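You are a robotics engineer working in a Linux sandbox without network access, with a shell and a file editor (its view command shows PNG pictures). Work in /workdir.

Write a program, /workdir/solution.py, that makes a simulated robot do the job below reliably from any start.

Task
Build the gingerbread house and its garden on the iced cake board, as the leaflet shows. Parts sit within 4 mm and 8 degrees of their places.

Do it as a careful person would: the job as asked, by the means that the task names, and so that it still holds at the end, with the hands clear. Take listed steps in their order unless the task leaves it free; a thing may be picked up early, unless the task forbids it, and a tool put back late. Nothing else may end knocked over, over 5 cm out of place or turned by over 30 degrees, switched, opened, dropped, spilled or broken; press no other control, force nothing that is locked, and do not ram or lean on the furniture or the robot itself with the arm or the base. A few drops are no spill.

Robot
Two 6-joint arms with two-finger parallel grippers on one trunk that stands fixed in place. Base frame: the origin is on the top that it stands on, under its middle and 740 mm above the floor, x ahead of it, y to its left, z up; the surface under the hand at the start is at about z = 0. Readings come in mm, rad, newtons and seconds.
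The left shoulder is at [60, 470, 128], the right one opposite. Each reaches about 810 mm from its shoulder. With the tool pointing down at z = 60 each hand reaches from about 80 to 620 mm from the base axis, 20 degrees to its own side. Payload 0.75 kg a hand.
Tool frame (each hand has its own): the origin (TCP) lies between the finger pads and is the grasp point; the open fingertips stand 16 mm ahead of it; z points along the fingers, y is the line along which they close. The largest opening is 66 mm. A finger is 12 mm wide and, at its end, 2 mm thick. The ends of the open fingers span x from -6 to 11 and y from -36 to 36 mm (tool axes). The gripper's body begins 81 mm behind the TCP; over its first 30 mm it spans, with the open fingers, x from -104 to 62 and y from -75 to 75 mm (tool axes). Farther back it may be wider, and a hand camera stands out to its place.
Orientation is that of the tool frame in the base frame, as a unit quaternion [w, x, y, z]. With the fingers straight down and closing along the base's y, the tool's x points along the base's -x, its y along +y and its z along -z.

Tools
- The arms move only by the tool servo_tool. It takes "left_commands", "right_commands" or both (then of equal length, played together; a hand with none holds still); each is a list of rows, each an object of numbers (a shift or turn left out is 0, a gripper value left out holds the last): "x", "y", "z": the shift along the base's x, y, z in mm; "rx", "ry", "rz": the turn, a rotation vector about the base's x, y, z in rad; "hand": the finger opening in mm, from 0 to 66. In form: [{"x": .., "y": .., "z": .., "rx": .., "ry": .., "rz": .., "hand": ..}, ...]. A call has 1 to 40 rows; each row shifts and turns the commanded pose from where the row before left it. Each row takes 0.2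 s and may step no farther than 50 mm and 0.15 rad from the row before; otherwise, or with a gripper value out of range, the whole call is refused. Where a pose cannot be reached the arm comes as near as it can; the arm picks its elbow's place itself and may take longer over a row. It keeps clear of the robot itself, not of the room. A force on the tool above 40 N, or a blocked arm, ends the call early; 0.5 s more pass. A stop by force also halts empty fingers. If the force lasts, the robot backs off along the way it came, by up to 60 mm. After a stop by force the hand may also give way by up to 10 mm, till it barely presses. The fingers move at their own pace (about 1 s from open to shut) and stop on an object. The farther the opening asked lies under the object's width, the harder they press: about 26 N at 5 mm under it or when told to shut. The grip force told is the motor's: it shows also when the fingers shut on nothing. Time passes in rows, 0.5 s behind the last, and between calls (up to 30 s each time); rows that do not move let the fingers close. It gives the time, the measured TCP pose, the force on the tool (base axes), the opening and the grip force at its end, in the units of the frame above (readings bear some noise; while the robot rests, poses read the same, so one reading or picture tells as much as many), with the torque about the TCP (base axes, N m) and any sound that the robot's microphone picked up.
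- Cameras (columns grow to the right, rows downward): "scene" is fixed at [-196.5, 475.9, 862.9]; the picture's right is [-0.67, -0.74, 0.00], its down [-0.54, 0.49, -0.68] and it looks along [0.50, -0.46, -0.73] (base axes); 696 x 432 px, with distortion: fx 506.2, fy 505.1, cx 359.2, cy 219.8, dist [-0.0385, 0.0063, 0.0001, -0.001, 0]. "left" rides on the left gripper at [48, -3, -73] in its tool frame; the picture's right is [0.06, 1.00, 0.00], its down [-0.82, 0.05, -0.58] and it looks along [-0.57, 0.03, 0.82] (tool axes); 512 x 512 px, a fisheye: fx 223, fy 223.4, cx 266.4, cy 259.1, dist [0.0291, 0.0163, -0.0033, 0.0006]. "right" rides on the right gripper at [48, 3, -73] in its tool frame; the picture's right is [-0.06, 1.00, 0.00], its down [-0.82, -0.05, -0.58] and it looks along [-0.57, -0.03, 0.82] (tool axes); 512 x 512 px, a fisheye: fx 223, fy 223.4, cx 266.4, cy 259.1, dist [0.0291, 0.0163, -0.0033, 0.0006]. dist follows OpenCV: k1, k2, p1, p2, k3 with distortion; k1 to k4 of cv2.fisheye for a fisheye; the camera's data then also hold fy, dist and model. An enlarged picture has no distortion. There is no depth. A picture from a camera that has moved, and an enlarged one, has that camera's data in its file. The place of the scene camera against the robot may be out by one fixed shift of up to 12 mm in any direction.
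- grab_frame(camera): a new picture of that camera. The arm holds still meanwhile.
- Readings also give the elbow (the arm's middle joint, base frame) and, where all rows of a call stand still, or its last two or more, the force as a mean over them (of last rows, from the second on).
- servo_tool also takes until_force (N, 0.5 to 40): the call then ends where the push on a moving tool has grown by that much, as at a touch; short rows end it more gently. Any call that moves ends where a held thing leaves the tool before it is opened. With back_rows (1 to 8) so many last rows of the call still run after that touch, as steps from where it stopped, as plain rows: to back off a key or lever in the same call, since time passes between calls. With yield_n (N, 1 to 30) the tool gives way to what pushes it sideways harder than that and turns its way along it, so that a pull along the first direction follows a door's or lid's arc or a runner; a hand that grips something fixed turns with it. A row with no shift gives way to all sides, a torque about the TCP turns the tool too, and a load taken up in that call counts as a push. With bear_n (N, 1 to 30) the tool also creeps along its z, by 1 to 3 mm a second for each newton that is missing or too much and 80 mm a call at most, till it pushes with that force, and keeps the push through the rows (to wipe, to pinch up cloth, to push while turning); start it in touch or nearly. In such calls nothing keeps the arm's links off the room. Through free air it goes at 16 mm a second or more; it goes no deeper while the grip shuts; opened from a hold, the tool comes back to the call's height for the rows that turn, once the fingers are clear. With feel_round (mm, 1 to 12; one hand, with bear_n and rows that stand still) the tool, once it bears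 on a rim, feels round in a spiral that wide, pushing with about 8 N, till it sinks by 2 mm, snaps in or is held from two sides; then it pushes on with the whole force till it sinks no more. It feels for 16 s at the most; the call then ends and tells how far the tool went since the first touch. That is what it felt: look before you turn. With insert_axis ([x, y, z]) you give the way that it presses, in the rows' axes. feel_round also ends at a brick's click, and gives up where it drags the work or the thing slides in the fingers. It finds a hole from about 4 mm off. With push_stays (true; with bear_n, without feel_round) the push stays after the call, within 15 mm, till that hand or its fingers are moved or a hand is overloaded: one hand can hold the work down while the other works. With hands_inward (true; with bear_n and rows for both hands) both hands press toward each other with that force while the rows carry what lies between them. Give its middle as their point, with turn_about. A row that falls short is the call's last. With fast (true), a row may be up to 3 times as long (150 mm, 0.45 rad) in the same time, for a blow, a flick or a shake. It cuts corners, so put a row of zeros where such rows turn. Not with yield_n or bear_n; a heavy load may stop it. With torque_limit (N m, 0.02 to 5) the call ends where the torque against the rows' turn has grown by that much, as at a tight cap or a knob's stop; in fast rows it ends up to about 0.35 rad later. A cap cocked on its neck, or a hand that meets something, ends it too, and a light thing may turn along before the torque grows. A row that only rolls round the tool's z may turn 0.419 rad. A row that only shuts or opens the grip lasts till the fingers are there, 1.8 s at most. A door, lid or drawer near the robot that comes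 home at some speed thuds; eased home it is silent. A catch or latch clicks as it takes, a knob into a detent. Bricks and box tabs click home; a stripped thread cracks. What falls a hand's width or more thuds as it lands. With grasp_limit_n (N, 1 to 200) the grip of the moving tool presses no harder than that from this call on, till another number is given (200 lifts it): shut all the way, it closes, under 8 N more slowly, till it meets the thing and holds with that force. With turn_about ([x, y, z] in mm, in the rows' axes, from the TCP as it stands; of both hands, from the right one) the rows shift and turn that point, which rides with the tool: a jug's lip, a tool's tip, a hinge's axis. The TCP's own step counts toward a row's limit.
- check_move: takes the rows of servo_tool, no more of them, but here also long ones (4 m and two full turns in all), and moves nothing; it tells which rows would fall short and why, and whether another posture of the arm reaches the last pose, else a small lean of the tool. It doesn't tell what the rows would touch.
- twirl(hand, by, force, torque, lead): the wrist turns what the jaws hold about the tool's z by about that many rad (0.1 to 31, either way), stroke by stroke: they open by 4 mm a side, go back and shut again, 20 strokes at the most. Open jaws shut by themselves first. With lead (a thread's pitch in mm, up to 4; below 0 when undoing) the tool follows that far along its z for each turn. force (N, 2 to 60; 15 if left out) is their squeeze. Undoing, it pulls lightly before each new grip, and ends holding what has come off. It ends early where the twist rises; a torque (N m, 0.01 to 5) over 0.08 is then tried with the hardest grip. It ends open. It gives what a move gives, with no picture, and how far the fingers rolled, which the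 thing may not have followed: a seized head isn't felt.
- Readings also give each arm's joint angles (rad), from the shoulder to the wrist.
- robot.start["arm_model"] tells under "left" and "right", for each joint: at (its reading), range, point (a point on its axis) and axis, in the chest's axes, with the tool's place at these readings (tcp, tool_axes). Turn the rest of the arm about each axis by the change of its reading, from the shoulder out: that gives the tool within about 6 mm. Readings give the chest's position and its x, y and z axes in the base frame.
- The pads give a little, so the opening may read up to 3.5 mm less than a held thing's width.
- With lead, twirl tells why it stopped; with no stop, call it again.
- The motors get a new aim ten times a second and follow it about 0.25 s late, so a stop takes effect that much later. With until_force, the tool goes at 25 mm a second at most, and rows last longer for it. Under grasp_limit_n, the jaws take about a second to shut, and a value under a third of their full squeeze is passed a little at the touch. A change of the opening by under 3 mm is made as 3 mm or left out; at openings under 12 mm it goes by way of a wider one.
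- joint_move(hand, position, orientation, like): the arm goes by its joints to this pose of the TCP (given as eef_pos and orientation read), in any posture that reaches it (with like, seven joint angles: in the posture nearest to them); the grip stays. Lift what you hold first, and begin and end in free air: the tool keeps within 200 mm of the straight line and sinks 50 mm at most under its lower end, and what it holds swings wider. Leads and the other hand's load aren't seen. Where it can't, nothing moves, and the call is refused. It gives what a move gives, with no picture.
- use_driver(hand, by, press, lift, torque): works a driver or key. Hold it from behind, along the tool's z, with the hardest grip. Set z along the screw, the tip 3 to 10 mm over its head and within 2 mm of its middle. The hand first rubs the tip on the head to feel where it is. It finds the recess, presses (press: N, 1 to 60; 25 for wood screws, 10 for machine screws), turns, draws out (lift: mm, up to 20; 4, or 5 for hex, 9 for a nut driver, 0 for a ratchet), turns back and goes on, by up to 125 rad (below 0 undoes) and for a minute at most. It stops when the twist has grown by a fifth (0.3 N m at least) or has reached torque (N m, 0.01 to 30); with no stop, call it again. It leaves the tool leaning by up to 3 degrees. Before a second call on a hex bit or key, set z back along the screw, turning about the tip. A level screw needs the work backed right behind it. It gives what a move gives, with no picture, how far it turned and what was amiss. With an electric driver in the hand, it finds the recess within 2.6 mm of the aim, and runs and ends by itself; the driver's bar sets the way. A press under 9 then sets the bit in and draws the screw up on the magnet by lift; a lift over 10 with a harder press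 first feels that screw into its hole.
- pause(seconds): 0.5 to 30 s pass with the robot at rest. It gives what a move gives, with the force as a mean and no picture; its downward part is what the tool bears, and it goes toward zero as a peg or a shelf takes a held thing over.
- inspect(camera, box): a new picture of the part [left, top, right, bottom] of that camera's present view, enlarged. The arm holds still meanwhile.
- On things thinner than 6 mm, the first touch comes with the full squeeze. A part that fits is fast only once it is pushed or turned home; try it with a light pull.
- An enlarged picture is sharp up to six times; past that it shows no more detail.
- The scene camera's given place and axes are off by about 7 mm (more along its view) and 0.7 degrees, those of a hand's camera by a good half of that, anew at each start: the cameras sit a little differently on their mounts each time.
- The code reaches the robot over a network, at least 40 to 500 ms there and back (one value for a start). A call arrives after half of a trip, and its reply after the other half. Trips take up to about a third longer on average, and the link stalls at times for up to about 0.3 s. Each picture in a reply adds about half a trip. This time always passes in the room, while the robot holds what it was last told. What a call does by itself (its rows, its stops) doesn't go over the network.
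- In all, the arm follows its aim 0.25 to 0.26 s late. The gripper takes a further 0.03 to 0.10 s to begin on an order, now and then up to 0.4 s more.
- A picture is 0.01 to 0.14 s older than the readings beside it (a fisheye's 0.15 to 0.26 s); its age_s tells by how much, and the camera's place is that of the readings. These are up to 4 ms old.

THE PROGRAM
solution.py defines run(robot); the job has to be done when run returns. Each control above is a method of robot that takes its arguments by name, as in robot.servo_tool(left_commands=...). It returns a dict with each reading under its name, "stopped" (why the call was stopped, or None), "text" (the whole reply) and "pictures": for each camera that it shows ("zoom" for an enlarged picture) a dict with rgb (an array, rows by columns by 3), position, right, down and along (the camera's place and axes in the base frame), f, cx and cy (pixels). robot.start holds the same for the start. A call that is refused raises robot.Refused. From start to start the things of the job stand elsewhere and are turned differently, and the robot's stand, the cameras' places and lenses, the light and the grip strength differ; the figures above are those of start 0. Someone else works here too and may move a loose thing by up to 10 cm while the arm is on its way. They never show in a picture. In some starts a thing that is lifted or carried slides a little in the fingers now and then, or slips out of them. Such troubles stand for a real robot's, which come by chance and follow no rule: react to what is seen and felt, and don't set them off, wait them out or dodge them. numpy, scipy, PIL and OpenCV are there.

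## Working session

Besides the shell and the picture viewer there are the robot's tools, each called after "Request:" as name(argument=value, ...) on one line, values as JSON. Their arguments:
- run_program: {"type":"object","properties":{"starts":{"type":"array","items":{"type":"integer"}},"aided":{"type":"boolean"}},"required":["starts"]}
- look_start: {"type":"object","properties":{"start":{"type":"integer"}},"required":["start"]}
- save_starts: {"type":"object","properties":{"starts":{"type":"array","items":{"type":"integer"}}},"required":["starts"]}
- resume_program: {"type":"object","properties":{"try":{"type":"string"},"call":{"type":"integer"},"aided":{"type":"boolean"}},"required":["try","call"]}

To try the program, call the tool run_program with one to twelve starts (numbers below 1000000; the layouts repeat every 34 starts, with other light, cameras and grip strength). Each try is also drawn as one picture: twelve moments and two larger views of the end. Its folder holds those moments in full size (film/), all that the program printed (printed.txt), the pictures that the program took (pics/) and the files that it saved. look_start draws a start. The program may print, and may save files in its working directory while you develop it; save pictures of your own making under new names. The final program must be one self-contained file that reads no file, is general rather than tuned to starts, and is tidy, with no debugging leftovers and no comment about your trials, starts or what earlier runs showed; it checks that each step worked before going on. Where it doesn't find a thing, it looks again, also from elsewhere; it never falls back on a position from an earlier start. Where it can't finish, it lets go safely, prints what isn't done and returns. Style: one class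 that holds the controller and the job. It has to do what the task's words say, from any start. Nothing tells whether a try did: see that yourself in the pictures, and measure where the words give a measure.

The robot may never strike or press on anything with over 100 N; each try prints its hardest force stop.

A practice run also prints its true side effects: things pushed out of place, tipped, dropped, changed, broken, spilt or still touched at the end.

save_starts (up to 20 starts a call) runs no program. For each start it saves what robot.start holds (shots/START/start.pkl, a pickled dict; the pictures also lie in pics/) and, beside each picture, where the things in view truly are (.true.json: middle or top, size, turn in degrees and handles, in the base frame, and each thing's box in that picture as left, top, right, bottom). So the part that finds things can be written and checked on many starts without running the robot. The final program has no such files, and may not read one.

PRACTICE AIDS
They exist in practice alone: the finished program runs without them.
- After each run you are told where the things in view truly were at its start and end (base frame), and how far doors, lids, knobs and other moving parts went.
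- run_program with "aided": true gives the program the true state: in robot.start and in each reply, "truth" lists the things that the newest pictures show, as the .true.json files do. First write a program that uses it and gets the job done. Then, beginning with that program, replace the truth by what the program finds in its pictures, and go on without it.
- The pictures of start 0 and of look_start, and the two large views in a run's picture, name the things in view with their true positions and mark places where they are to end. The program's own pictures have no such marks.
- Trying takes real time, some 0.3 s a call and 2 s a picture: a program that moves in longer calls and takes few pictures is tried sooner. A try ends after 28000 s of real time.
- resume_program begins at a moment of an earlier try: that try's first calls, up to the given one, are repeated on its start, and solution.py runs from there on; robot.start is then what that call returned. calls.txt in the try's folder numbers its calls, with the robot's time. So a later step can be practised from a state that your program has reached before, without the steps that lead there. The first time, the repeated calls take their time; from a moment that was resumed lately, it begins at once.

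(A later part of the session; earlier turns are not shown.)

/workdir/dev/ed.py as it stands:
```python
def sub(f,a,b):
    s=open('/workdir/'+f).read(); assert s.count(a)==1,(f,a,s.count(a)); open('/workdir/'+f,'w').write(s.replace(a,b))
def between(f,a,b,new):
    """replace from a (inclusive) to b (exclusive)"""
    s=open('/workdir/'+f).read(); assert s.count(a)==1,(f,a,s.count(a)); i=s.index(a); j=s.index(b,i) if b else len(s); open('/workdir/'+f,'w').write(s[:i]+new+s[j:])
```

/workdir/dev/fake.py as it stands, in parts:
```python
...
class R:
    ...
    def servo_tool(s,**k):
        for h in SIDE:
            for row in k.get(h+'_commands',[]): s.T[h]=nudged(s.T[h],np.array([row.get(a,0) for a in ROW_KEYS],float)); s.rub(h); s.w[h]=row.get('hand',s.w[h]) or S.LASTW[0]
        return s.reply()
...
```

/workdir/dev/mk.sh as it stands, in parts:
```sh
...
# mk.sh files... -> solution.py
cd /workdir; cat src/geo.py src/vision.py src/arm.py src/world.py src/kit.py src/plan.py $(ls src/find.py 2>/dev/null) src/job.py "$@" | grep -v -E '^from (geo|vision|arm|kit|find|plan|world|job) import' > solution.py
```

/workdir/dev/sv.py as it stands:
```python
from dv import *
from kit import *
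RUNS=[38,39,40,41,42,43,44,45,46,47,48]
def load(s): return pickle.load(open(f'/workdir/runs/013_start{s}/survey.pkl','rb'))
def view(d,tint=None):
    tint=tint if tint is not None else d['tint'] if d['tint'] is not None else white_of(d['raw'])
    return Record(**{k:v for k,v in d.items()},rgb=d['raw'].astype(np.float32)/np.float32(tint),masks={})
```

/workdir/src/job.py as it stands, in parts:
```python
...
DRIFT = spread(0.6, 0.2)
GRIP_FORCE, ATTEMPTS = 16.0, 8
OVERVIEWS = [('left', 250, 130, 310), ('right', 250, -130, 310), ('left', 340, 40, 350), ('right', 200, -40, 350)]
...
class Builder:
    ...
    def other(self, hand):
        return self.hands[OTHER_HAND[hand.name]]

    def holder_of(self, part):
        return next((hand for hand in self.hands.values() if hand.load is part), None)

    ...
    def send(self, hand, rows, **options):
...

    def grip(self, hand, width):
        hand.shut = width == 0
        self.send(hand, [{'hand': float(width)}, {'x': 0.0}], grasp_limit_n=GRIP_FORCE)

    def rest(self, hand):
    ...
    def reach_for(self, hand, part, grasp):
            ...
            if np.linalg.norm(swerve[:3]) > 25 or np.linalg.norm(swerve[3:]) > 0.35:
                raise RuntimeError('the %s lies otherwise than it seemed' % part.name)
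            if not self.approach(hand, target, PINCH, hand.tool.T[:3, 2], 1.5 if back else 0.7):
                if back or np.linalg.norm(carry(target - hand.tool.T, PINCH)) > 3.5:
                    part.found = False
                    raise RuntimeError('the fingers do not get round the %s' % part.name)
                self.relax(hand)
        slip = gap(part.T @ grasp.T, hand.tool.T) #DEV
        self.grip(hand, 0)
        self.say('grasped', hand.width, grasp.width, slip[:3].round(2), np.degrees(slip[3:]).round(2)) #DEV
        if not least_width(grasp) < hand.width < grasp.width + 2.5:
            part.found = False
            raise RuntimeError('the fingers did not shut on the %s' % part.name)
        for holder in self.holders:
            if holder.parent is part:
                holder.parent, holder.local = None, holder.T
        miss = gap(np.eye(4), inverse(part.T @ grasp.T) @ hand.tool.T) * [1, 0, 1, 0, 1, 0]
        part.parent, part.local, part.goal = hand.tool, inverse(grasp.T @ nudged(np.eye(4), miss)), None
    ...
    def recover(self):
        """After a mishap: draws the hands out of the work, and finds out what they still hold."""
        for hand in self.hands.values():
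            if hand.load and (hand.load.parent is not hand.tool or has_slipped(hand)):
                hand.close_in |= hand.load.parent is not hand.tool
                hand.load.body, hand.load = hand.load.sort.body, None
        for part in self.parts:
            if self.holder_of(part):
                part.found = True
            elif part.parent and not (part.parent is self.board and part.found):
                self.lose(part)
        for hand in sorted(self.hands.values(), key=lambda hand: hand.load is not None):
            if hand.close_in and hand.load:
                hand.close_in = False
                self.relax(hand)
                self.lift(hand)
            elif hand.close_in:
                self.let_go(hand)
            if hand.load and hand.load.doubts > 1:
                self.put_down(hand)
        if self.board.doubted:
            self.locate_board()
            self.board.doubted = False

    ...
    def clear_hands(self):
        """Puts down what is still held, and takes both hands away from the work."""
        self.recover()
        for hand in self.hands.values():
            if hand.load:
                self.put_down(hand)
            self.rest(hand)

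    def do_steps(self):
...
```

Request:
resume_program(try="023_start25", call=446)

```text
start 25: the program ran to its end; ended at 964 s after 1 calls; force stops 0; side effects: house roof1 broken; house roof1 is still touched; picture: runs/027_start25/film.png
truly, at the start (base frame, mm): iced cake board middle [324.0, -46.0, 15.0], turned -93.0 degrees; doorway gable middle [434.0, 359.0, 64.0], turned -89.0 degrees; gingerbread wall middle [369.0, 358.0, 40.0], turned -89.0 degrees; gingerbread roof middle [238.0, 327.0, 22.0], turned 179.0 degrees; window gable middle [435.0, 215.0, 64.0], turned -89.0 degrees; gingerbread wall middle [370.0, 214.0, 40.0], turned -89.0 degrees; gingerbread roof middle [209.0, 210.0, 22.0], turned -87.0 degrees; split-top tree biscuit middle [360.0, -255.0, 41.0], turned -90.0 degrees; pointed tree biscuit middle [425.0, -255.0, 46.0], turned -90.0 degrees; gingerbread fence middle [285.0, -258.0, 27.0], turned -90.0 degrees; candy cane middle [360.0, -447.0, 46.0], turned -90.0 degrees; split-top tree biscuit middle [360.0, -345.0, 41.0], turned -90.0 degrees; pointed tree biscuit middle [425.0, -345.0, 46.0], turned -90.0 degrees; gingerbread fence middle [285.0, -353.0, 27.0], turned -90.0 degrees; candy cane middle [425.0, -447.0, 46.0], turned -90.0 degrees; chocolate door biscuit middle [215.0, -255.0, 32.0], turned -90.0 degrees
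truly, at the end (base frame, mm): iced cake board middle [324.0, -46.0, 15.0], turned -93.0 degrees; doorway gable middle [329.0, -47.0, 68.0], turned -94.0 degrees; gingerbread wall middle [367.0, -88.0, 44.0], turned -3.0 degrees; gingerbread roof middle [238.0, 327.0, 22.0], turned 179.0 degrees; window gable middle [409.0, -51.0, 68.0], turned -94.0 degrees; gingerbread wall middle [372.0, -10.0, 44.0], turned 177.0 degrees; gingerbread roof middle [264.0, -8.0, 256.0], turned -10.0 degrees; split-top tree biscuit middle [360.0, -255.0, 41.0], turned -90.0 degrees; pointed tree biscuit middle [425.0, -255.0, 46.0], turned -90.0 degrees; gingerbread fence middle [285.0, -258.0, 27.0], turned -90.0 degrees; candy cane middle [360.0, -447.0, 46.0], turned -90.0 degrees; split-top tree biscuit middle [360.0, -345.0, 41.0], turned -90.0 degrees; pointed tree biscuit middle [425.0, -345.0, 46.0], turned -90.0 degrees; gingerbread fence middle [285.0, -353.0, 27.0], turned -90.0 degrees; candy cane middle [425.0, -447.0, 46.0], turned -90.0 degrees; chocolate door biscuit middle [301.0, -24.0, 36.0], turned -3.0 degrees
```

```bash
cd /workdir; cat > solution.py <<'E'
def run(robot):
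    def show(t,r): print(t,r['clock'],r['left_eef_pos'],r['left_ft_force'],r['left_width'],r['left_grasp_force'],r['right_width'],r['right_grasp_force'])
    show('7',robot.servo_tool(left_commands=[{'hand':0.0},{'x':0.0}],grasp_limit_n=7.0))
    show('16',robot.servo_tool(left_commands=[{'hand':0.0},{'x':0.0}],grasp_limit_n=16.0))
    show('wait',robot.servo_tool(left_commands=[{'x':0.0}]*3))
E
```

```text
(no output)
```

Request:
resume_program(try="023_start25", call=446)

```text
start 25: the program ran to its end; ended at 966 s after 3 calls; force stops 0; side effects: house roof1 broken; house roof1 is still touched; picture: runs/028_start25/film.png
truly, at the start (base frame, mm): iced cake board middle [324.0, -46.0, 15.0], turned -93.0 degrees; doorway gable middle [434.0, 359.0, 64.0], turned -89.0 degrees; gingerbread wall middle [369.0, 358.0, 40.0], turned -89.0 degrees; gingerbread roof middle [238.0, 327.0, 22.0], turned 179.0 degrees; window gable middle [435.0, 215.0, 64.0], turned -89.0 degrees; gingerbread wall middle [370.0, 214.0, 40.0], turned -89.0 degrees; gingerbread roof middle [209.0, 210.0, 22.0], turned -87.0 degrees; split-top tree biscuit middle [360.0, -255.0, 41.0], turned -90.0 degrees; pointed tree biscuit middle [425.0, -255.0, 46.0], turned -90.0 degrees; gingerbread fence middle [285.0, -258.0, 27.0], turned -90.0 degrees; candy cane middle [360.0, -447.0, 46.0], turned -90.0 degrees; split-top tree biscuit middle [360.0, -345.0, 41.0], turned -90.0 degrees; pointed tree biscuit middle [425.0, -345.0, 46.0], turned -90.0 degrees; gingerbread fence middle [285.0, -353.0, 27.0], turned -90.0 degrees; candy cane middle [425.0, -447.0, 46.0], turned -90.0 degrees; chocolate door biscuit middle [215.0, -255.0, 32.0], turned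 -90.0 degrees
truly, at the end (base frame, mm): iced cake board middle [324.0, -46.0, 15.0], turned -93.0 degrees; doorway gable middle [329.0, -47.0, 68.0], turned -94.0 degrees; gingerbread wall middle [367.0, -88.0, 44.0], turned -3.0 degrees; gingerbread roof middle [238.0, 327.0, 22.0], turned 179.0 degrees; window gable middle [409.0, -51.0, 68.0], turned -94.0 degrees; gingerbread wall middle [372.0, -10.0, 44.0], turned 177.0 degrees; gingerbread roof middle [265.0, -8.0, 256.0], turned -10.0 degrees; split-top tree biscuit middle [360.0, -255.0, 41.0], turned -90.0 degrees; pointed tree biscuit middle [425.0, -255.0, 46.0], turned -90.0 degrees; gingerbread fence middle [285.0, -258.0, 27.0], turned -90.0 degrees; candy cane middle [360.0, -447.0, 46.0], turned -90.0 degrees; split-top tree biscuit middle [360.0, -345.0, 41.0], turned -90.0 degrees; pointed tree biscuit middle [425.0, -345.0, 46.0], turned -90.0 degrees; gingerbread fence middle [285.0, -353.0, 27.0], turned -90.0 degrees; candy cane middle [425.0, -447.0, 46.0], turned -90.0 degrees; chocolate door biscuit middle [301.0, -24.0, 36.0], turned -3.0 degrees
7 963.6 [262.9, 24.6, 284.4] [-5.7, 8.1, 0.1] 6.2 9.2 15.4 13.8
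16 964.8 [262.2, 24.1, 284.8] [-4.0, 1.5, 0.8] 5.7 15.0 15.9 15.0
wait 966.1 [262.0, 23.9, 284.8] [-2.1, 1.8, 0.9] 5.7 14.9 15.7 14.2
```

```bash
cd /workdir; cat > solution.py <<'E'
def run(robot):
    def show(t,r): print(t,r['clock'],r['left_eef_pos'],r['left_ft_force'],r['left_width'],r['left_grasp_force'],r['right_width'],r['right_grasp_force'])
    show('7',robot.servo_tool(left_commands=[{'hand':0.0},{'x':0.0}],grasp_limit_n=7.0))
    show('relax',robot.servo_tool(right_commands=[{'x': 0.3, 'y': 0.8, 'z': -4.8, 'rx': -0.0113, 'ry': 0.0077, 'rz': -0.0004}, {'x': 0.0}]))
    show('open',robot.servo_tool(right_commands=[{'hand':31.4},{'x':0.0}],grasp_limit_n=16.0))
    show('16',robot.servo_tool(left_commands=[{'hand':0.0},{'x':0.0}],grasp_limit_n=16.0))
E
```

```text
(no output)
```

Request:
resume_program(try="023_start25", call=446)

```text
start 25: the program ran to its end; ended at 968 s after 4 calls; force stops 0; side effects: house roof1 is still touched; picture: runs/029_start25/film.png
truly, at the start (base frame, mm): iced cake board middle [324.0, -46.0, 15.0], turned -93.0 degrees; doorway gable middle [434.0, 359.0, 64.0], turned -89.0 degrees; gingerbread wall middle [369.0, 358.0, 40.0], turned -89.0 degrees; gingerbread roof middle [238.0, 327.0, 22.0], turned 179.0 degrees; window gable middle [435.0, 215.0, 64.0], turned -89.0 degrees; gingerbread wall middle [370.0, 214.0, 40.0], turned -89.0 degrees; gingerbread roof middle [209.0, 210.0, 22.0], turned -87.0 degrees; split-top tree biscuit middle [360.0, -255.0, 41.0], turned -90.0 degrees; pointed tree biscuit middle [425.0, -255.0, 46.0], turned -90.0 degrees; gingerbread fence middle [285.0, -258.0, 27.0], turned -90.0 degrees; candy cane middle [360.0, -447.0, 46.0], turned -90.0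 degrees; split-top tree biscuit middle [360.0, -345.0, 41.0], turned -90.0 degrees; pointed tree biscuit middle [425.0, -345.0, 46.0], turned -90.0 degrees; gingerbread fence middle [285.0, -353.0, 27.0], turned -90.0 degrees; candy cane middle [425.0, -447.0, 46.0], turned -90.0 degrees; chocolate door biscuit middle [215.0, -255.0, 32.0], turned -90.0 degrees
truly, at the end (base frame, mm): iced cake board middle [324.0, -46.0, 15.0], turned -93.0 degrees; doorway gable middle [329.0, -47.0, 68.0], turned -94.0 degrees; gingerbread wall middle [367.0, -88.0, 44.0], turned -3.0 degrees; gingerbread roof middle [238.0, 327.0, 22.0], turned 179.0 degrees; window gable middle [409.0, -51.0, 68.0], turned -94.0 degrees; gingerbread wall middle [372.0, -10.0, 44.0], turned 177.0 degrees; gingerbread roof middle [266.0, -7.0, 255.0], turned -11.0 degrees; split-top tree biscuit middle [360.0, -255.0, 41.0], turned -90.0 degrees; pointed tree biscuit middle [425.0, -255.0, 46.0], turned -90.0 degrees; gingerbread fence middle [285.0, -258.0, 27.0], turned -90.0 degrees; candy cane middle [360.0, -447.0, 46.0], turned -90.0 degrees; split-top tree biscuit middle [360.0, -345.0, 41.0], turned -90.0 degrees; pointed tree biscuit middle [425.0, -345.0, 46.0], turned -90.0 degrees; gingerbread fence middle [285.0, -353.0, 27.0], turned -90.0 degrees; candy cane middle [425.0, -447.0, 46.0], turned -90.0 degrees; chocolate door biscuit middle [301.0, -24.0, 36.0], turned -3.0 degrees
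7 963.6 [262.9, 24.6, 284.4] [-5.7, 8.1, 0.1] 6.2 9.2 15.4 13.8
relax 964.8 [263.0, 24.5, 284.2] [-5.2, 8.3, 0.7] 6.2 8.1 15.4 13.9
open 966.1 [263.9, 24.5, 283.9] [-4.7, 6.2, -0.6] 5.7 8.1 31.3 0.0
16 967.4 [263.6, 24.9, 283.2] [-4.0, 5.0, 1.0] 5.4 15.3 31.3 0.0
```

```bash
cd /workdir; cat > solution.py <<'E'
def run(robot):
    def show(t,r): print(t,r['clock'],r['left_eef_pos'],r['left_ft_force'],r['left_width'],r['left_grasp_force'],r['right_width'],r['right_grasp_force'])
    shut=[{'hand':0.0},{'x':0.0}]
    show('off',robot.servo_tool(left_commands=[{'x':0.8,'y':1.2,'z':-0.7},{'x':0.0}]))
    show('7',robot.servo_tool(left_commands=shut,grasp_limit_n=7.0))
    show('g7',robot.servo_tool(right_commands=shut,grasp_limit_n=7.0))
    show('16',robot.servo_tool(left_commands=shut,grasp_limit_n=16.0))
    show('relax',robot.servo_tool(right_commands=[{'x': 0.3, 'y': 0.8, 'z': -4.8, 'rx': -0.0113, 'ry': 0.0077, 'rz': -0.0004}, {'x': 0.0}]))
    show('open',robot.servo_tool(right_commands=[{'hand':31.4},{'x':0.0}],grasp_limit_n=16.0))
E
```

```text
(no output)
```

Request:
resume_program(try="023_start25", call=446)

```text
start 25: the program ran to its end; ended at 970 s after 6 calls; force stops 0; side effects: house roof1 is still touched; house roof1 does not stay where it was left; picture: runs/030_start25/film.png
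truly, at the start (base frame, mm): iced cake board middle [324.0, -46.0, 15.0], turned -93.0 degrees; doorway gable middle [434.0, 359.0, 64.0], turned -89.0 degrees; gingerbread wall middle [369.0, 358.0, 40.0], turned -89.0 degrees; gingerbread roof middle [238.0, 327.0, 22.0], turned 179.0 degrees; window gable middle [435.0, 215.0, 64.0], turned -89.0 degrees; gingerbread wall middle [370.0, 214.0, 40.0], turned -89.0 degrees; gingerbread roof middle [209.0, 210.0, 22.0], turned -87.0 degrees; split-top tree biscuit middle [360.0, -255.0, 41.0], turned -90.0 degrees; pointed tree biscuit middle [425.0, -255.0, 46.0], turned -90.0 degrees; gingerbread fence middle [285.0, -258.0, 27.0], turned -90.0 degrees; candy cane middle [360.0, -447.0, 46.0], turned -90.0 degrees; split-top tree biscuit middle [360.0, -345.0, 41.0], turned -90.0 degrees; pointed tree biscuit middle [425.0, -345.0, 46.0], turned -90.0 degrees; gingerbread fence middle [285.0, -353.0, 27.0], turned -90.0 degrees; candy cane middle [425.0, -447.0, 46.0], turned -90.0 degrees; chocolate door biscuit middle [215.0, -255.0, 32.0], turned -90.0 degrees
truly, at the end (base frame, mm): iced cake board middle [324.0, -46.0, 15.0], turned -93.0 degrees; doorway gable middle [329.0, -47.0, 68.0], turned -94.0 degrees; gingerbread wall middle [367.0, -88.0, 44.0], turned -3.0 degrees; gingerbread roof middle [238.0, 327.0, 22.0], turned 179.0 degrees; window gable middle [409.0, -51.0, 68.0], turned -94.0 degrees; gingerbread wall middle [372.0, -10.0, 44.0], turned 177.0 degrees; gingerbread roof middle [267.0, -7.0, 255.0], turned -9.0 degrees; split-top tree biscuit middle [360.0, -255.0, 41.0], turned -90.0 degrees; pointed tree biscuit middle [425.0, -255.0, 46.0], turned -90.0 degrees; gingerbread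 fence middle [285.0, -258.0, 27.0], turned -90.0 degrees; candy cane middle [360.0, -447.0, 46.0], turned -90.0 degrees; split-top tree biscuit middle [360.0, -345.0, 41.0], turned -90.0 degrees; pointed tree biscuit middle [425.0, -345.0, 46.0], turned -90.0 degrees; gingerbread fence middle [285.0, -353.0, 27.0], turned -90.0 degrees; candy cane middle [425.0, -447.0, 46.0], turned -90.0 degrees; chocolate door biscuit middle [301.0, -24.0, 36.0], turned -3.0 degrees
off 962.0 [264.6, 26.3, 284.2] [0.5, -3.5, 6.7] 21.3 0.1 15.4 13.7
7 964.3 [263.5, 25.6, 284.3] [-3.9, 6.1, 0.7] 6.8 5.0 15.4 13.6
g7 965.5 [263.6, 25.6, 284.3] [-3.8, 3.8, 0.1] 6.8 5.5 15.9 8.1
16 967.2 [263.0, 24.6, 284.5] [-0.1, -2.7, 5.9] 5.4 15.4 16.5 7.7
relax 968.4 [263.0, 24.6, 284.4] [-0.3, -2.6, 5.1] 5.4 15.0 16.5 7.4
open 969.8 [264.5, 25.5, 284.0] [1.0, -1.0, 2.7] 5.4 15.3 31.6 0.0
```

```bash
cd /workdir; cat > solution.py <<'E'
def run(robot):
    def show(t,r): print(t,r['clock'],r['left_eef_pos'],r['left_ft_force'],r['left_width'],r['left_grasp_force'],r['right_width'],r['right_grasp_force'])
    shut=[{'hand':0.0},{'x':0.0}]
    show('g24',robot.servo_tool(right_commands=shut,grasp_limit_n=24.0))
    show('7',robot.servo_tool(left_commands=shut,grasp_limit_n=7.0))
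    show('g7',robot.servo_tool(right_commands=shut,grasp_limit_n=7.0))
    show('24',robot.servo_tool(left_commands=shut,grasp_limit_n=24.0))
    show('open',robot.servo_tool(right_commands=[{'hand':31.4},{'x':0.0}],grasp_limit_n=16.0))
E
```

```text
(no output)
```

Request:
resume_program(try="023_start25", call=446)

```text
start 25: the program ran to its end; ended at 969 s after 5 calls; force stops 0; side effects: house roof1 is still touched; picture: runs/031_start25/film.png
truly, at the start (base frame, mm): iced cake board middle [324.0, -46.0, 15.0], turned -93.0 degrees; doorway gable middle [434.0, 359.0, 64.0], turned -89.0 degrees; gingerbread wall middle [369.0, 358.0, 40.0], turned -89.0 degrees; gingerbread roof middle [238.0, 327.0, 22.0], turned 179.0 degrees; window gable middle [435.0, 215.0, 64.0], turned -89.0 degrees; gingerbread wall middle [370.0, 214.0, 40.0], turned -89.0 degrees; gingerbread roof middle [209.0, 210.0, 22.0], turned -87.0 degrees; split-top tree biscuit middle [360.0, -255.0, 41.0], turned -90.0 degrees; pointed tree biscuit middle [425.0, -255.0, 46.0], turned -90.0 degrees; gingerbread fence middle [285.0, -258.0, 27.0], turned -90.0 degrees; candy cane middle [360.0, -447.0, 46.0], turned -90.0 degrees; split-top tree biscuit middle [360.0, -345.0, 41.0], turned -90.0 degrees; pointed tree biscuit middle [425.0, -345.0, 46.0], turned -90.0 degrees; gingerbread fence middle [285.0, -353.0, 27.0], turned -90.0 degrees; candy cane middle [425.0, -447.0, 46.0], turned -90.0 degrees; chocolate door biscuit middle [215.0, -255.0, 32.0], turned -90.0 degrees
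truly, at the end (base frame, mm): iced cake board middle [324.0, -46.0, 15.0], turned -93.0 degrees; doorway gable middle [329.0, -47.0, 68.0], turned -94.0 degrees; gingerbread wall middle [367.0, -88.0, 44.0], turned -3.0 degrees; gingerbread roof middle [238.0, 327.0, 22.0], turned 179.0 degrees; window gable middle [409.0, -51.0, 68.0], turned -94.0 degrees; gingerbread wall middle [372.0, -10.0, 44.0], turned 177.0 degrees; gingerbread roof middle [266.0, -8.0, 256.0], turned -10.0 degrees; split-top tree biscuit middle [360.0, -255.0, 41.0], turned -90.0 degrees; pointed tree biscuit middle [425.0, -255.0, 46.0], turned -90.0 degrees; gingerbread fence middle [285.0, -258.0, 27.0], turned -90.0 degrees; candy cane middle [360.0, -447.0, 46.0], turned -90.0 degrees; split-top tree biscuit middle [360.0, -345.0, 41.0], turned -90.0 degrees; pointed tree biscuit middle [425.0, -345.0, 46.0], turned -90.0 degrees; gingerbread fence middle [285.0, -353.0, 27.0], turned -90.0 degrees; candy cane middle [425.0, -447.0, 46.0], turned -90.0 degrees; chocolate door biscuit middle [301.0, -24.0, 36.0], turned -3.0 degrees
g24 962.0 [263.6, 25.6, 285.3] [-2.7, 2.8, 1.8] 21.3 0.0 14.9 18.0
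7 964.3 [262.9, 24.9, 284.3] [-3.7, 6.1, 0.7] 6.2 12.7 14.9 17.6
g7 966.0 [262.8, 24.7, 284.4] [-3.2, 5.0, -0.1] 5.9 7.3 16.2 8.7
24 967.2 [262.8, 24.5, 284.5] [-3.0, 4.0, -0.4] 5.7 17.5 16.2 8.5
open 968.6 [263.3, 24.8, 284.3] [-1.8, 3.1, 0.3] 5.7 17.6 31.3 0.0
```

```bash
cd /workdir; cp -r src tmp/src_ctx14a; python3 - <<'E'
import sys; sys.path.insert(0,'dev')
from ed import sub
f='src/job.py'
sub(f,"GRIP_FORCE, ATTEMPTS = 16.0, 8","FIRM_GRIP, LIGHT_GRIP, ATTEMPTS = 16.0, 5.0, 8")
sub(f,"""    def grip(self, hand, width):
        hand.shut = width == 0
        self.send(hand, [{'hand': float(width)}, {'x': 0.0}], grasp_limit_n=GRIP_FORCE)
""","""    def grip(self, hand, width, force=FIRM_GRIP):
        hand.shut = width == 0
        self.send(hand, [{'hand': float(width)}, {'x': 0.0}], grasp_limit_n=force)

    def shut_on(self, hand, part):
        \"\"\"Shuts a hand on a part; two firm grips at once may break it, so the other hand's is eased in between.\"\"\"
        if self.holder_of(part):
            self.grip(hand, 0, LIGHT_GRIP)
            self.grip(self.other(hand), 0, LIGHT_GRIP)
        self.grip(hand, 0)
""")
sub(f,"""        self.grip(hand, 0)
        self.say('grasped'""","""        self.shut_on(hand, part)
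        self.say('grasped'""")
sub(f,"""            if hand.close_in and hand.load:
                hand.close_in = False""","""            if hand.load:
                self.grip(hand, 0)
            if hand.close_in and hand.load:
                hand.close_in = False""")
E
grep -n "GRIP_FORCE" -r src dev/*.py; for s in 20 21 22 24; do echo == $s; grep -n "ROUTE door\|TROUBLE\|FOUND door\|EXAMINED\|PLACED door" runs/023_start$s/log.txt | sed -E 's/array//g; s/ +/ /g' | cut -c1-170; done
```

```text
dev/drops.py:20:    r=self.robot.servo_tool(**{hand.name+'_commands':[{'hand':0.},{'x':0.}]},grasp_limit_n=GRIP_FORCE); self.note(r,hand)
== 20
56:[76 278s] FOUND doorway gable [426. 344. 8.] yaw 90 up 1.00 score 0.53 gain 4714
65:[76 278s] FOUND door [ 219. -253. 9.] yaw 95 up 1.00 score 0.50 gain 641
126:[122 369s] ROUTE doorway gable [('left', ([ 0., 0., 92.]), ([-0.26, 0. , -0.97]))] 0.2766210668283131
189:[177 474s] PLACED doorway gable attempt 0 True miss 0.08 mm 0.16 deg
381:[339 808s] ROUTE door [('right', ([ 5., 0., 31.]), ([-0.26, 0. , -0.97]))] 0.496300685607745
453:[407 939s] PLACED door attempt 0 True miss 0.54 mm 0.81 deg
1110:[917 2013s] TROUBLE pointed tree the pointed tree does not go in
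1259:[1021 2234s] TROUBLE pointed tree there is no room for the fingers as they hold the pointed tree
1936:[1557 3358s] EXAMINED door 2 True miss 0.81 mm 1.44 deg
== 21
101:[163 742s] FOUND doorway gable [425. 379. 8.] yaw 90 up 1.00 score 0.50 gain 10503
116:[163 742s] FOUND door [ 164. -173. 13.] yaw -51 up -0.21 score 0.11 gain 792
202:[244 923s] ROUTE doorway gable [('left', ([ 0., 0., 92.]), ([ 0., 0., -1.]))] 0.001523353789163684
272:[308 1065s] PLACED doorway gable attempt 0 True miss 0.47 mm 0.17 deg
478:[490 1445s] ROUTE door [('right', ([ 0., 0., 15.]), ([-0. , -0.97, 0.26])), ('left', ([ 0., 0., 36.]), ([ 0.26, 0. , -0.97]))] 11.880131113460777
483:[496 1458s] TROUBLE door the door is not where it was
575:[630 2065s] FOUND door [ 166. -174. 12.] yaw 122 up -0.20 score 0.09 gain 934
576:[630 2065s] ROUTE door [('right', ([ 0., 0., 15.]), ([0. , 0.97, 0.26])), ('left', ([ 0., 0., 36.]), ([-0.26, 0. , -0.97]))] 11.40506484682847
580:[635 2092s] TROUBLE door the door is not where it was
670:[769 2576s] FOUND door [ 217. -207. 9.] yaw 102 up 1.00 score 0.40 gain 1342
672:[769 2576s] ROUTE door [('right', ([ 0., 0., 41.]), ([-0.26, 0. , -0.97]))] 6.273544249906645
735:[825 2679s] PLACED door attempt 0 True miss 0.25 mm 1.35 deg
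758:[844 2725s] TROUBLE roof a move was stopped: stopped in row 6 (left hand): the held thing left the tool; the commanded pose is now the measured one
1789:[1688 4522s] EXAMINED door 2 True miss 5.06 mm 2.39 deg
1796:[1693 4534s] EXAMINED fence 2 True miss 0.35 mm 0.24 deg
1803:[1698 4548s] EXAMINED fence 2 True miss 1.00 mm 1.10 deg
1810:[1703 4561s] EXAMINED door 2 True miss 0.73 mm 1.57 deg
== 22
56:[74 275s] FOUND doorway gable [427. 391. 9.] yaw 90 up 1.00 score 0.52 gain 4320
66:[74 275s] FOUND door [ 219. -204. 9.] yaw 85 up 1.00 score 0.45 gain 596
124:[118 371s] ROUTE doorway gable [('left', ([ 0., 0., 92.]), ([ 0., 0., -1.]))] 0.0033957719222412752
180:[166 488s] PLACED doorway gable attempt 0 True miss 0.94 mm 0.21 deg
305:[262 687s] TROUBLE wall there is no room for the fingers as they hold the wall
443:[378 989s] ROUTE door [('right', ([ 0., 0., 31.]), ([-0.26, 0. , -0.97]))] 0.4029116023909091
511:[439 1126s] PLACED door attempt 0 True miss 0.87 mm 0.72 deg
1488:[1223 2880s] EXAMINED door 2 True miss 0.61 mm 0.48 deg
1496:[1228 2896s] EXAMINED pointed tree 2 True miss 2.91 mm 1.50 deg
1503:[1233 2912s] EXAMINED fence 2 True miss 0.65 mm 0.73 deg
== 24
56:[74 272s] FOUND doorway gable [429. 389. 7.] yaw 89 up 1.00 score 0.53 gain 4332
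66:[74 272s] FOUND door [ 212. -207. 8.] yaw 100 up 1.00 score 0.34 gain 428
129:[125 414s] ROUTE doorway gable [('left', ([ 0., 0., 92.]), ([ 0., 0., -1.]))] 0.0047858560536373496
188:[179 546s] PLACED doorway gable attempt 0 True miss 0.35 mm 0.29 deg
378:[336 898s] ROUTE door [('right', ([ 0., 0., 31.]), ([-0.26, 0. , -0.97]))] 0.42099398186592507
455:[409 1106s] PLACED door attempt 0 True miss 4.14 mm 3.79 deg
456:[409 1106s] TROUBLE door the door does not sit in its place
472:[416 1142s] EXAMINED door 2 True miss 3.44 mm 2.76 deg
473:[416 1142s] ROUTE door [('left', ([ 5., 0., 31.]), ([-0.26, 0. , -0.97]))] 0.56400536552957
528:[464 1260s] PLACED door attempt 0 True miss 0.74 mm 0.62 deg
844:[714 1893s] TROUBLE split-top tree the fingers do not get round the split-top tree
1565:[1297 3327s] EXAMINED door 2 True miss 0.83 mm 1.14 deg
1572:[1302 3343s] EXAMINED fence 2 True miss 0.64 mm 0.16 deg
```

```bash
cd /workdir; cat src/find.py
```

```text
from kit import *
from world import *

# ---------------------------------------------------------------- finding things anywhere on the table
# The space over the table is cut into cells. Each colour's hull tells how many pictures show that colour at a cell.

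CELL, CORNER, CELLS = 3.0, np.array([30.0, -570.0, 0.0]), np.array([150, 380, 46])


TRACE = [] #DEV


def cue(view, colour):
    """A colour's likeness, with the gaps closed that icing, stripes and gloss leave, but not those that show wood."""
    if ('cue', colour) not in view.masks:
        r, g, b = np.moveaxis(view.rgb + 6, -1, 0)
        like = likeness(view, colour) * (ramp(np.log(r / g), 0.12, 0.3) if colour == STRIPED else 1)
        mask = np.float32(ramp(like, 0.1, 0.5))
        size = {BLUE: 3, WHITE: 1, GINGER: 9, YELLOW: 9}.get(colour, 5)
        closed = cv2.morphologyEx(mask, cv2.MORPH_CLOSE, cv2.getStructuringElement(cv2.MORPH_ELLIPSE, (size, size)))
        if colour in (GINGER, COCOA):
            closed = cv2.dilate(closed, np.ones((5, 5))) * ramp(cv2.blur(np.log(g * g / r / b), (2, 2)), 0.12, 0.02)
        mask = np.maximum(mask, closed) * (1 - cue(view, RED) if colour == GINGER else 1)
        view.masks['cue', colour] = np.float32(mask)
    return view.masks['cue', colour]


def fixed(view):
    """A hand camera's picture, pinned where it is believed to lie, with the cells that it shows beside the fingers."""
    fingers = cv2.dilate(np.uint8(likeness(view, BLACK) > 0.3), np.ones((7, 7), np.uint8))
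    rows, columns = np.indices(fingers.shape) - np.array([view.cy, view.cx])[:, None, None]
    clear = ((rows < -60) | (fingers == 0)) & (rows < 85) & (np.hypot(rows, columns) < 250)
    layer = np.indices((1, *CELLS[1:])).reshape(3, -1).T * CELL + CORNER + CELL / 2
    cells, pixels = [], []
    for k in range(CELLS[0]):
        local = carry(inverse(view.T), layer + [k * CELL, 0, 0]).astype(np.float32)
        reach = np.linalg.norm(local, axis=1)
        near = np.nonzero((reach < 480) & (local[:, 2] > 0.43 * reach))[0]
        at = project(view, local[near]).round().astype(np.int32).clip(0, 511) @ np.int32([1, 512])
        shown = clear.ravel()[at]
        cells.append(np.int32(near[shown] + k * len(layer)))
        pixels.append(at[shown])
    return pinned(view, clear=clear, cells=np.concatenate(cells), pixels=np.concatenate(pixels), masks={})


def covered(view, things, but=()):
    """Which pixels some things cover, but for their pieces of some colours."""
    picture = np.zeros((512, 512), np.uint8)
    for thing in things:
        for cloud, colour in zip(thing.body.clouds, thing.body.colours):
            local = carry(inverse(view.T) @ thing.T, cloud)
            if colour not in but and (local[:, 2] > 0.1 * np.linalg.norm(local, axis=1)).all():
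                cv2.fillConvexPoly(picture, cv2.convexHull((16 * project(view, local)).astype(np.int32)), 1, shift=4)
    return picture


def explain(views, things):
    """Marks the pixels that show known things; the board's are left out, as a part may have come to lie on it."""
    for view in views:
        view.known = cv2.dilate(covered(view, things, (WHITE, BLUE)), np.ones((5, 5), np.uint8)) > 0


def hull(views, colour):
    """For each cell, how far the pictures agree that it has a colour; where known things hide it they count little."""
    shown, seen = np.zeros(CELLS.prod(), np.float32), np.full(CELLS.prod(), 0.5, np.float32)
    for view in views:
        shown[view.cells] += (cue(view, colour) * np.where(view.known, 0.15, 1)).ravel()[view.pixels]
        seen[view.cells] += np.where(view.known, 0.3, 1).ravel()[view.pixels]
    return (shown / seen).reshape(CELLS) ** 2


def template(body, colours, T, floor, count=90):
    """For each colour, weighted points over floor, in a body's pieces of it and just around them, as it rests at T."""
    rng, marks = np.random.default_rng(0), {}
    for colour in colours:
        own = solid((colour, [cloud for cloud, each in zip(body.clouds, body.colours) if each == colour]))
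        points = own.middle + (own.half + 9) * rng.uniform(-1, 1, (int(np.prod(own.half + 9) / 3), 3))
        points = points[carry(T, points)[:, 2] > floor]
        apart = distances(own, points, 9)
        within, around = points[apart < -0.5][:count], points[(apart > 4) & (apart < 8)][:count]
        weights = np.repeat([1 / max(len(within), 1), -0.7 / len(around)], [len(within), len(around)])
        marks[colour] = carry(T, np.r_[within, around]), np.float32(weights)
    return marks


def sweep(hulls, marks, levels, yaws, area):
    """For each yaw, how well and where in an area a template best matches the hulls; it may stand on several levels."""
    middle = next(iter(marks.values()))[0].mean(0) * [1, 1, 0]
    strides, spots = np.array([CELLS[1] * CELLS[2], CELLS[2], 1]), np.argwhere(area)
    for yaw in yaws:
        scores = 0
        for colour, (points, weights) in marks.items():
            steps = np.floor(carry(pose(CELL / 2, CELL / 2, 0, yaw), points - middle) / CELL).astype(int) @ strides
            cells = (spots @ strides[:2])[:, None] + steps
            scores += np.array([hulls[colour].take(cells + int(level / CELL), mode='clip') @ weights
                                for level in levels])
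        level, spot = np.unravel_index(scores.argmax(), scores.shape)
        yield scores.max(), pose(*CORNER[:2] + (spots[spot] + 0.5) * CELL, levels[level], yaw) @ pose(*-middle)


def find_board(views, body):
    """Where the board's blue rails and sockets show best in some pictures."""
    explain(views, [])
    shares = cv2.GaussianBlur(hull(views, BLUE), (0, 0), 0.8)
    blue = cv2.GaussianBlur(shares[:, :, int((ICING + 8) / CELL)], (0, 0), 30)
    marks = template(body, [BLUE], np.eye(4), ICING + 4, 150)
    matches = sweep({BLUE: shares}, marks, [0], range(0, 360, 3), blue > 0.75 * blue.max())
    return max(matches, key=lambda match: match[0])[1]


def upright_or_flat(hulls, sorts, area, count=8):
    """The likeliest parts that stand or lie in an area of the hulls, of each sort, way of resting and turn."""
    found = []
    for sort in sorts:
        for k, rest in enumerate(sort.rests):
            holder = sort.holder if k == 0 else None
            sort.templates[k] = sort.templates.get(k) or template(sort.far, sort.colours, rest, 13 if holder else 1)
            yaws = range(0, 360 // len(sort.twins) if k == 0 else 360, 5)
            scores, poses = zip(*sweep(hulls, sort.templates[k], [TRAY] if holder else range(0, 13, 3), yaws, area))
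            for j in np.argsort(scores)[::-1]:
                if scores[j] >= max(scores[(j + step) % len(scores)] for step in range(-8, 9)):
                    score = scores[j] * (1.2 if k == 0 else 1)
                    found.append(Record(score=score, sort=sort, T=poses[j] @ rest, holder=holder))
    return sorted(found, key=lambda guess: -guess.score)[:count]


def tumbled(hulls, sort, area, count=8):
    """The likeliest poses of a part that has come to lie any way round, at any height, in an area of the hulls."""
    rng, marks = np.random.default_rng(0), template(sort.far, sort.colours, pose(*-sort.centre), -np.inf)
    mass = (hulls[sort.colours[0]][area] ** 3).ravel() + 1e-9
    cells = np.argwhere(np.broadcast_to(area[..., None], CELLS))
    turns = Rotation.random(20000, random_state=0)
    places = mass @ (CORNER + CELL * (cells + 0.5)) / mass.sum() + rng.normal(size=(len(turns), 3)) * 7
    for size in (8, 6, 4, 3, 2, 1.5):
        axes = turns.as_matrix().transpose(0, 2, 1)
        scores = ((sort.far.corners - sort.centre) @ axes[..., 2].T + places[:, 2]).min(0).clip(None, 0) / 30
        for colour, (points, weights) in marks.items():
            at = ((points @ axes + (places - CORNER)[:, None]) / CELL).astype(np.int32).clip(0, CELLS - 1)
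            scores += hulls[colour][at[..., 0], at[..., 1], at[..., 2]] @ weights
        kept = np.zeros(0, int)
        for k in np.argsort(-scores)[:1500]:
            if len(kept) < 12 * size and (np.einsum('nij,ij->n', axes[kept], axes[k]) < 2.8).all():
                kept = np.r_[kept, k]
        found = [Record(score=scores[k], sort=sort, T=frame(places[k], axes[k].T) @ pose(*-sort.centre), holder=None)
                 for k in kept]
        kept = np.repeat(kept, 60)
        jolts = size * rng.normal(size=(len(kept), 6)) * (np.arange(len(kept)) % 60 > 0)[:, None]
        turns, places = Rotation.from_rotvec(jolts[:, 3:] / 45) * turns[kept], places[kept] + jolts[:, :3] / 2
    return found[:count]


def bodies_of(guess):
    return [placed(body, guess.T) for body in (guess.sort.far, guess.holder) if body]


def fit_guess(views, guess, known):
    """Moves a guessed part to where its outline best fits the pictures."""
    sigma = spread(3, 3, 2, 1.5, 1.5, 3) if guess.holder else spread(4, 4, 4, 4, 4, 6)
    trial, part = on_trial(guess.sort.far, guess.T, sigma)
    pairs = [(view, part, [part] + bodies_of(guess)[1:] + known) for view in views
             if np.linalg.norm(view.T[:3, 3] - part.T[:3, 3]) < 480 and covered(view, [part])[view.clear].any()]
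    shift(trial, search(trial, pairs, 300)[0])
    return weigh_guess(views, guess, T=part.T)


def weigh_guess(views, guess, **changes):
    """A changed guess, with its size in pixels and a count of how many more of them it explains than it contradicts."""
    guess = changed(guess, gain=0.0, size=0, **changes)
    things = bodies_of(guess)
    for view in views:
        rows, columns = np.nonzero(covered(view, things[:1]) & view.clear & ~view.known)
        if len(rows) and np.linalg.norm(view.T[:3, 3] - guess.T[:3, 3]) < 480:
            colours = first_met(things, view.T[:3, 3], unproject(view, np.c_[columns, rows]) @ view.T[:3, :3].T)[1]
            for colour in guess.sort.colours:
                guess.gain += (cue(view, colour)[rows, columns][colours == colour] - 0.4).sum()
                guess.size += (colours == colour).sum()
    return guess


def best_guess(views, hulls, sorts, area, known, astray):
    """The part, of one of the sorts, that best explains what the pictures show in an area."""
    def best_of(guesses):
        return max(guesses, key=lambda guess: guess.gain)

    best = best_of(fit_guess(views, guess, known) for guess in upright_or_flat(hulls, sorts, area))
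    others = tumbled(hulls, astray, area) if any(sort is astray for sort in sorts) else []
    if best.sort.body.half[0] < 20:
        others += [changed(best, T=pose(*best.T[:3, 3], yaw) @ pose(*-best.T[:3, 3]) @ best.T)
                   for yaw in range(0, 180, 30)]
    others = [fit_guess(views, fit_guess(views, guess, known), known) for guess in others]
    best = best_of([changed(best, gain=best.gain * (1.1 if best.holder else 1))] + others)
    return best_of(weigh_guess(views, best, sort=sort, T=best.T @ pose(yaw=yaw)) for sort in sorts for yaw in (0, 180))


def borne_out(views, guesses, known):
    """Those of some guesses that the pictures agree with."""
    explain(views, known)
    fitted = []
    for guess in guesses:
        others = [body for other in guesses if other is not guess for body in bodies_of(other)]
        fitted.append(fit_guess(views, guess, known + others))
    TRACE.append(fitted) #DEV
    return [changed(guess, sure=True) for guess in fitted if guess.gain > max(60, 0.3 * guess.size)]


def can_lie(guess, things):
    """Whether a guessed part lies in front of the leaflet, and low over the table or against some things."""
    low = carry(guess.T, guess.sort.far.corners)[:, 2].min() < 35
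    return carry(guess.T, guess.sort.centre)[0] < LEAFLET_FOOT and (low or clearance(bodies_of(guess), things, 8) < 8)


def missing(wanted, found):
    """The sorts in the list wanted that no part is found for."""
    return [sort for k, sort in enumerate(wanted)
            if sum(each is sort for each in wanted[:k]) >= sum(guess.sort is sort for guess in found)]


def find_parts(views, wanted, known, expected=(), astray=None):
    """Looks for one part of each sort in the list wanted, beside known things; gives those found, with their poses.

    Some are expected where they were seen before. Parts of the sort astray may lie any way round."""
    found, doubtful = borne_out(views, expected, known), []
    places = np.moveaxis(np.indices(CELLS[:2]), 0, -1)
    for colour in (GINGER, GREEN, COCOA, STRIPED, YELLOW):
        open_places = CORNER[0] + CELL * places[..., 0] < LEAFLET_FOOT - 18
        for _ in range(sum(sort.colours[0] == colour for sort in missing(wanted, found)) + 6):
            sorts = list({id(sort): sort for sort in missing(wanted, found) if sort.colours[0] == colour}.values())
            if not sorts:
                break
            things = known + [body for guess in found for body in bodies_of(guess)]
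            explain(views, things)
            hulls = {each: hull(views, each) for each in {each for sort in sorts for each in sort.colours}}
            mass = cv2.GaussianBlur((hulls[colour] ** 2).sum(2), (0, 0), 3) * open_places
            apart = CELL * np.linalg.norm(places - np.unravel_index(mass.argmax(), mass.shape), axis=-1)
            best = best_guess(views, hulls, sorts, apart < max(sort.body.half.max() for sort in sorts), things, astray)
            TRACE.append((colour, mass.max(), CORNER[:2] + CELL * np.array(np.unravel_index(mass.argmax(), mass.shape)), best)) #DEV
            likely = best.score > 0.15 and best.gain > 60 and can_lie(best, things)
            best.sure = likely and (best.score > 0.5 or best.gain > 1000)
            if best.sure:
                found.append(best)
            else:
                open_places &= apart > 30
                doubtful += [best] if likely else []
        for view in views:
            view.masks.clear()
    for guess in sorted(doubtful, key=lambda guess: -guess.gain):
        found += [guess] if any(sort is guess.sort for sort in missing(wanted, found)) else []
    return found
```

```bash
cd /workdir; sed -i 's/GRIP_FORCE/FIRM_GRIP/' dev/drops.py; grep -n "FOUND chimney\|FOUND door \|ROUTE chimney" runs/023_start21/log.txt | cut -c1-150; ls -la runs/023_start21/survey*; cat dev/resurvey.py dev/trace.py; sed -n 1775,1812p runs/023_start21/log.txt | sed -E 's/array//g; s/ +/ /g' | cut -c1-150
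```

```text
112:[163 742s] FOUND chimney [ 211. -212.   13.] yaw 80 up 0.99 score 0.22 gain 2984
116:[163 742s] FOUND door [ 164. -173.   13.] yaw -51 up -0.21 score 0.11 gain 792
573:[630 2065s] FOUND chimney [ 213. -213.   15.] yaw 93 up 0.99 score 0.23 gain 3644
575:[630 2065s] FOUND door [ 166. -174.   12.] yaw 122 up -0.20 score 0.09 gain 934
669:[769 2576s] FOUND chimney [ 206. -225.    3.] yaw 128 up 0.99 score 0.25 gain 3447
670:[769 2576s] FOUND door [ 217. -207.    9.] yaw 102 up 1.00 score 0.40 gain 1342
802:[894 2868s] FOUND chimney [ 146. -184.    2.] yaw 33 up 0.99 score 0.55 gain 1757
952:[1005 3100s] ROUTE chimney [('right', array([ 0.,  0., 24.]), array([-0.26,  0.  , -0.97]))] 0.4866615183778318
-rw-r--r-- 1 agent agent 18892684 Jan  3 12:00 runs/023_start21/survey102.pkl
-rw-r--r-- 1 agent agent 28335892 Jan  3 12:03 runs/023_start21/survey132.pkl
-rw-r--r-- 1 agent agent 39352968 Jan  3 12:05 runs/023_start21/survey163.pkl
-rw-r--r-- 1 agent agent 14170412 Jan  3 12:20 runs/023_start21/survey543.pkl
-rw-r--r-- 1 agent agent 23613620 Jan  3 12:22 runs/023_start21/survey569.pkl
-rw-r--r-- 1 agent agent 33056828 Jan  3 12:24 runs/023_start21/survey599.pkl
-rw-r--r-- 1 agent agent 44073904 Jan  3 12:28 runs/023_start21/survey630.pkl
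-rw-r--r-- 1 agent agent 23613620 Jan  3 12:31 runs/023_start21/survey708.pkl
-rw-r--r-- 1 agent agent 33056828 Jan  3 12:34 runs/023_start21/survey738.pkl
-rw-r--r-- 1 agent agent  9449476 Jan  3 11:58 runs/023_start21/survey76.pkl
-rw-r--r-- 1 agent agent 44073904 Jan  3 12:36 runs/023_start21/survey769.pkl
-rw-r--r-- 1 agent agent 14957194 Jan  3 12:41 runs/023_start21/survey894.pkl
"""resurvey.py pkl:name ... : find_parts with expected parts"""
from sv import *
from find import *
import find,re
K=make_kinds(); nm={id(v):k for k,v in K.items()}
NAMES={'gingerbread wall':'wall','gingerbread roof':'roof','split-top tree biscuit':'split-top tree','pointed tree biscuit':'pointed tree','gingerbread fence':'fence','candy cane':'cane','chocolate door biscuit':'door'}
for a in sys.argv[1:]:
    D=pickle.load(open(a,'rb')); n=int(re.search(r'survey(\d+)',a)[1]); d=os.path.dirname(a)
    log=open(d+'/log.txt').read().split('[%d '%n)[0]; astray=re.findall(r'TROUBLE (.*?) (?:induced|a |the |no )',log)[-1]
    rows=pickle.load(open(d+'/rows.pkl','rb')); tr={}
    for r in rows[max(0,n-60):n]:
        for t in r[2].get('truth') or []: tr[(t['name'],*np.round(np.array(t['centre'])/20))]=t
    V=[fixed(view(d)) for d in D['views']]
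    known=[placed(board_body() if k=='board' else K[k].body,T) for k,T,f in D['things'] if f]
    ex=[Record(sort=K[k],T=T,holder=K[k].holder if T[2,2]>.98 and abs(T[2,3]-10)<5 else None) for k,T,f in D['things'] if not f and T[:3,3].any()]
    t=time.time(); want=[K[k] for k,T,f in D['things'] if not f]; find.TRACE.clear(); F=find_parts(V,want,known,ex,K[astray]); out=[]
    for g in F:
        name=nm[id(g.sort)]; me=carry(g.T,g.sort.body.middle); c=[t for t in tr.values() if NAMES.get(t['name'],t['name'])==name]
        if c:
            t_=min(c,key=lambda t:np.linalg.norm(me-t['centre'])); e=np.linalg.norm(me-t_['centre'])
            if e>7 or hasattr(g,'score'): out.append('%s %.0fmm up%.2f g%d f%.2f'%(name,e,g.T[2,2],g.gain,g.gain/max(g.size,1)))
        elif hasattr(g,'score'): out.append('%s ? %s up%.2f g%d f%.2f'%(name,me.round(),g.T[2,2],g.gain,g.gain/max(g.size,1)))
    print(a.split('/')[-2][-3:],n,astray,'%d/%d %.0fs'%(len(F),len(want),time.time()-t),' '.join('%s%.2f'%(nm[id(g.sort)][:3],g.gain/max(g.size,1)) for g in find.TRACE[0]),'||','; '.join(out),flush=True)
"""trace.py pkl... : the finder's trace for small parts"""
from sv import *
from find import *
import find
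K=make_kinds(); nm={id(v):k for k,v in K.items()}
for a in sys.argv[1:]:
    D=pickle.load(open(a,'rb')); V=[fixed(view(d)) for d in D['views']]
    known=[placed(board_body() if k=='board' else K[k].body,T) for k,T,f in D['things'] if f]
    find.TRACE.clear(); F=find_parts(V,[K[k] for k,T,f in D['things'] if not f],known)
    print(a.split('/')[-2:],len(F))
    for c,m,at,b in find.TRACE[1:]:
        if c in (COCOA,YELLOW) or b.gain<0.3*b.size: print('  ',c,'mass %.2f'%m,at,nm[id(b.sort)],b.T[:3,3].round(),'up %.2f s%.2f g%d sh%.2f'%(b.T[2,2],b.score,b.gain,b.gain/max(b.size,1)))
[1679 4506s] OVER pointed tree fit 2.68 miss 2.77 mm 2.59 deg
[1679 4506s] OVER fence fit 0.00 miss 1.07 mm 0.51 deg
[1679 4506s] OVER fence fit 0.42 miss 0.84 mm 0.45 deg
[1679 4506s] OVER lollipop fit 1.12 miss 1.65 mm 3.78 deg
[1679 4506s] OVER cane fit 1.45 miss 2.12 mm 4.63 deg
[1679 4506s] OVER cane fit 2.61 miss 1.71 mm 4.32 deg
[1679 4506s] way right 1 [ 17. -14. 98. -0. 96. 17.]
[1680 4510s] way left 1 [ 73. 22. 80. -22. 73. 78.]
[1681 4515s] way right 1 [ 42. 10. 113. 62. 47. -66.]
[1684 4519s] see l board q0.87 ['250/297 1.21'] moved [ 0. -0.1 0. ] [-0. 0. -0.] 
[1684 4519s] see r board q0.82 ['191/241 0.32'] moved [0. 0. 0.] [-0. -0. 0.] 
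[1684 4519s] see lr door q0.50 ['70/101 1.11', '50/123 0.12'] moved [-0.2 0.1 0.2] [0.7 0.2 0.3] 
[1686 4521s] see lr door q0.61 ['8/15 0.21', '12/25 0.78'] moved [ 2.5 -0.2 -1.4] [ 0.1 4.1 -0.9] 
[1688 4522s] see lr door q0.57 ['45/80 0.97', '32/88 0.57'] moved [ 1.7 -0.1 -0.3] [-0.2 -2.6 -2.1] 
[1688 4522s] EXAMINED door 2 True miss 5.06 mm 2.39 deg
[1688 4522s] way left 1 [ 17. -14. 98. -0. 96. 17.]
[1689 4527s] way right 1 [ 70. 9. 99. 5. 62. -69.]
[1690 4530s] way left 1 [ 41. 23. 88. 49. 76. -70.]
[1693 4534s] see r board q0.80 ['235/310 0.41'] moved [ 0.1 0. -0. ] [ 0. -0. 0.] 
[1693 4534s] see l board q0.88 ['250/272 0.33'] moved [ 0. -0. 0.] [ 0. 0. -0.] 
[1693 4534s] see rl fence q0.65 ['154/175 0.18', '85/106 0.27'] moved [-0.1 -0.8 -0.8] [-0.2 0.1 -0.2] 
[1693 4534s] EXAMINED fence 2 True miss 0.35 mm 0.24 deg
[1693 4534s] way right 1 [ 17. -14. 98. -0. 96. 17.]
[1694 4539s] way left 1 [ 75. 4. 106. -5. 57. -59.]
[1695 4542s] way right 1 [ 51. 33. 58. 31. 87. -86.]
[1698 4548s] see l board q0.92 ['206/251 0.96'] moved [-0.1 -0. 0. ] [ 0. 0. -0.] 
[1698 4548s] see r board q0.91 ['277/281 0.41'] moved [0. 0. 0.] [ 0. -0. 0.] 
[1698 4548s] see lr fence q0.67 ['154/175 0.24', '81/116 0.18'] moved [ 1. -0.1 -0.5] [-0.8 -1.2 0. ] 
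[1698 4548s] EXAMINED fence 2 True miss 1.00 mm 1.10 deg
[1698 4548s] way right 1 [ 17. -14. 98. -0. 96. 17.]
[1699 4552s] way left 1 [ 76. 38. 55. -16. 98. -105.]
[1700 4556s] way right 1 [ 35. -1. 137. 89. 49. -30.]
[1703 4561s] see l board q0.80 ['122/213 1.06'] moved [-0.1 0. -0. ] [ 0. 0. -0.] 
[1703 4561s] see r board q0.80 ['193/255 0.18'] moved [ 0. -0. 0.] [ 0. -0. -0.] 
[1703 4561s] see lr door q0.71 ['44/78 0.29', '36/92 2.24'] moved [-4.3 0.2 2. ] [ 0.4 -0.2 3.2] 
[1703 4561s] EXAMINED door 2 True miss 0.73 mm 1.57 deg
[1703 4561s] way left 1 [ 17. -14. 98. -0. 96. 17.]
[1704 4567s] way right 1 [ 17. -14. 98. -0. 96. 17.]
```

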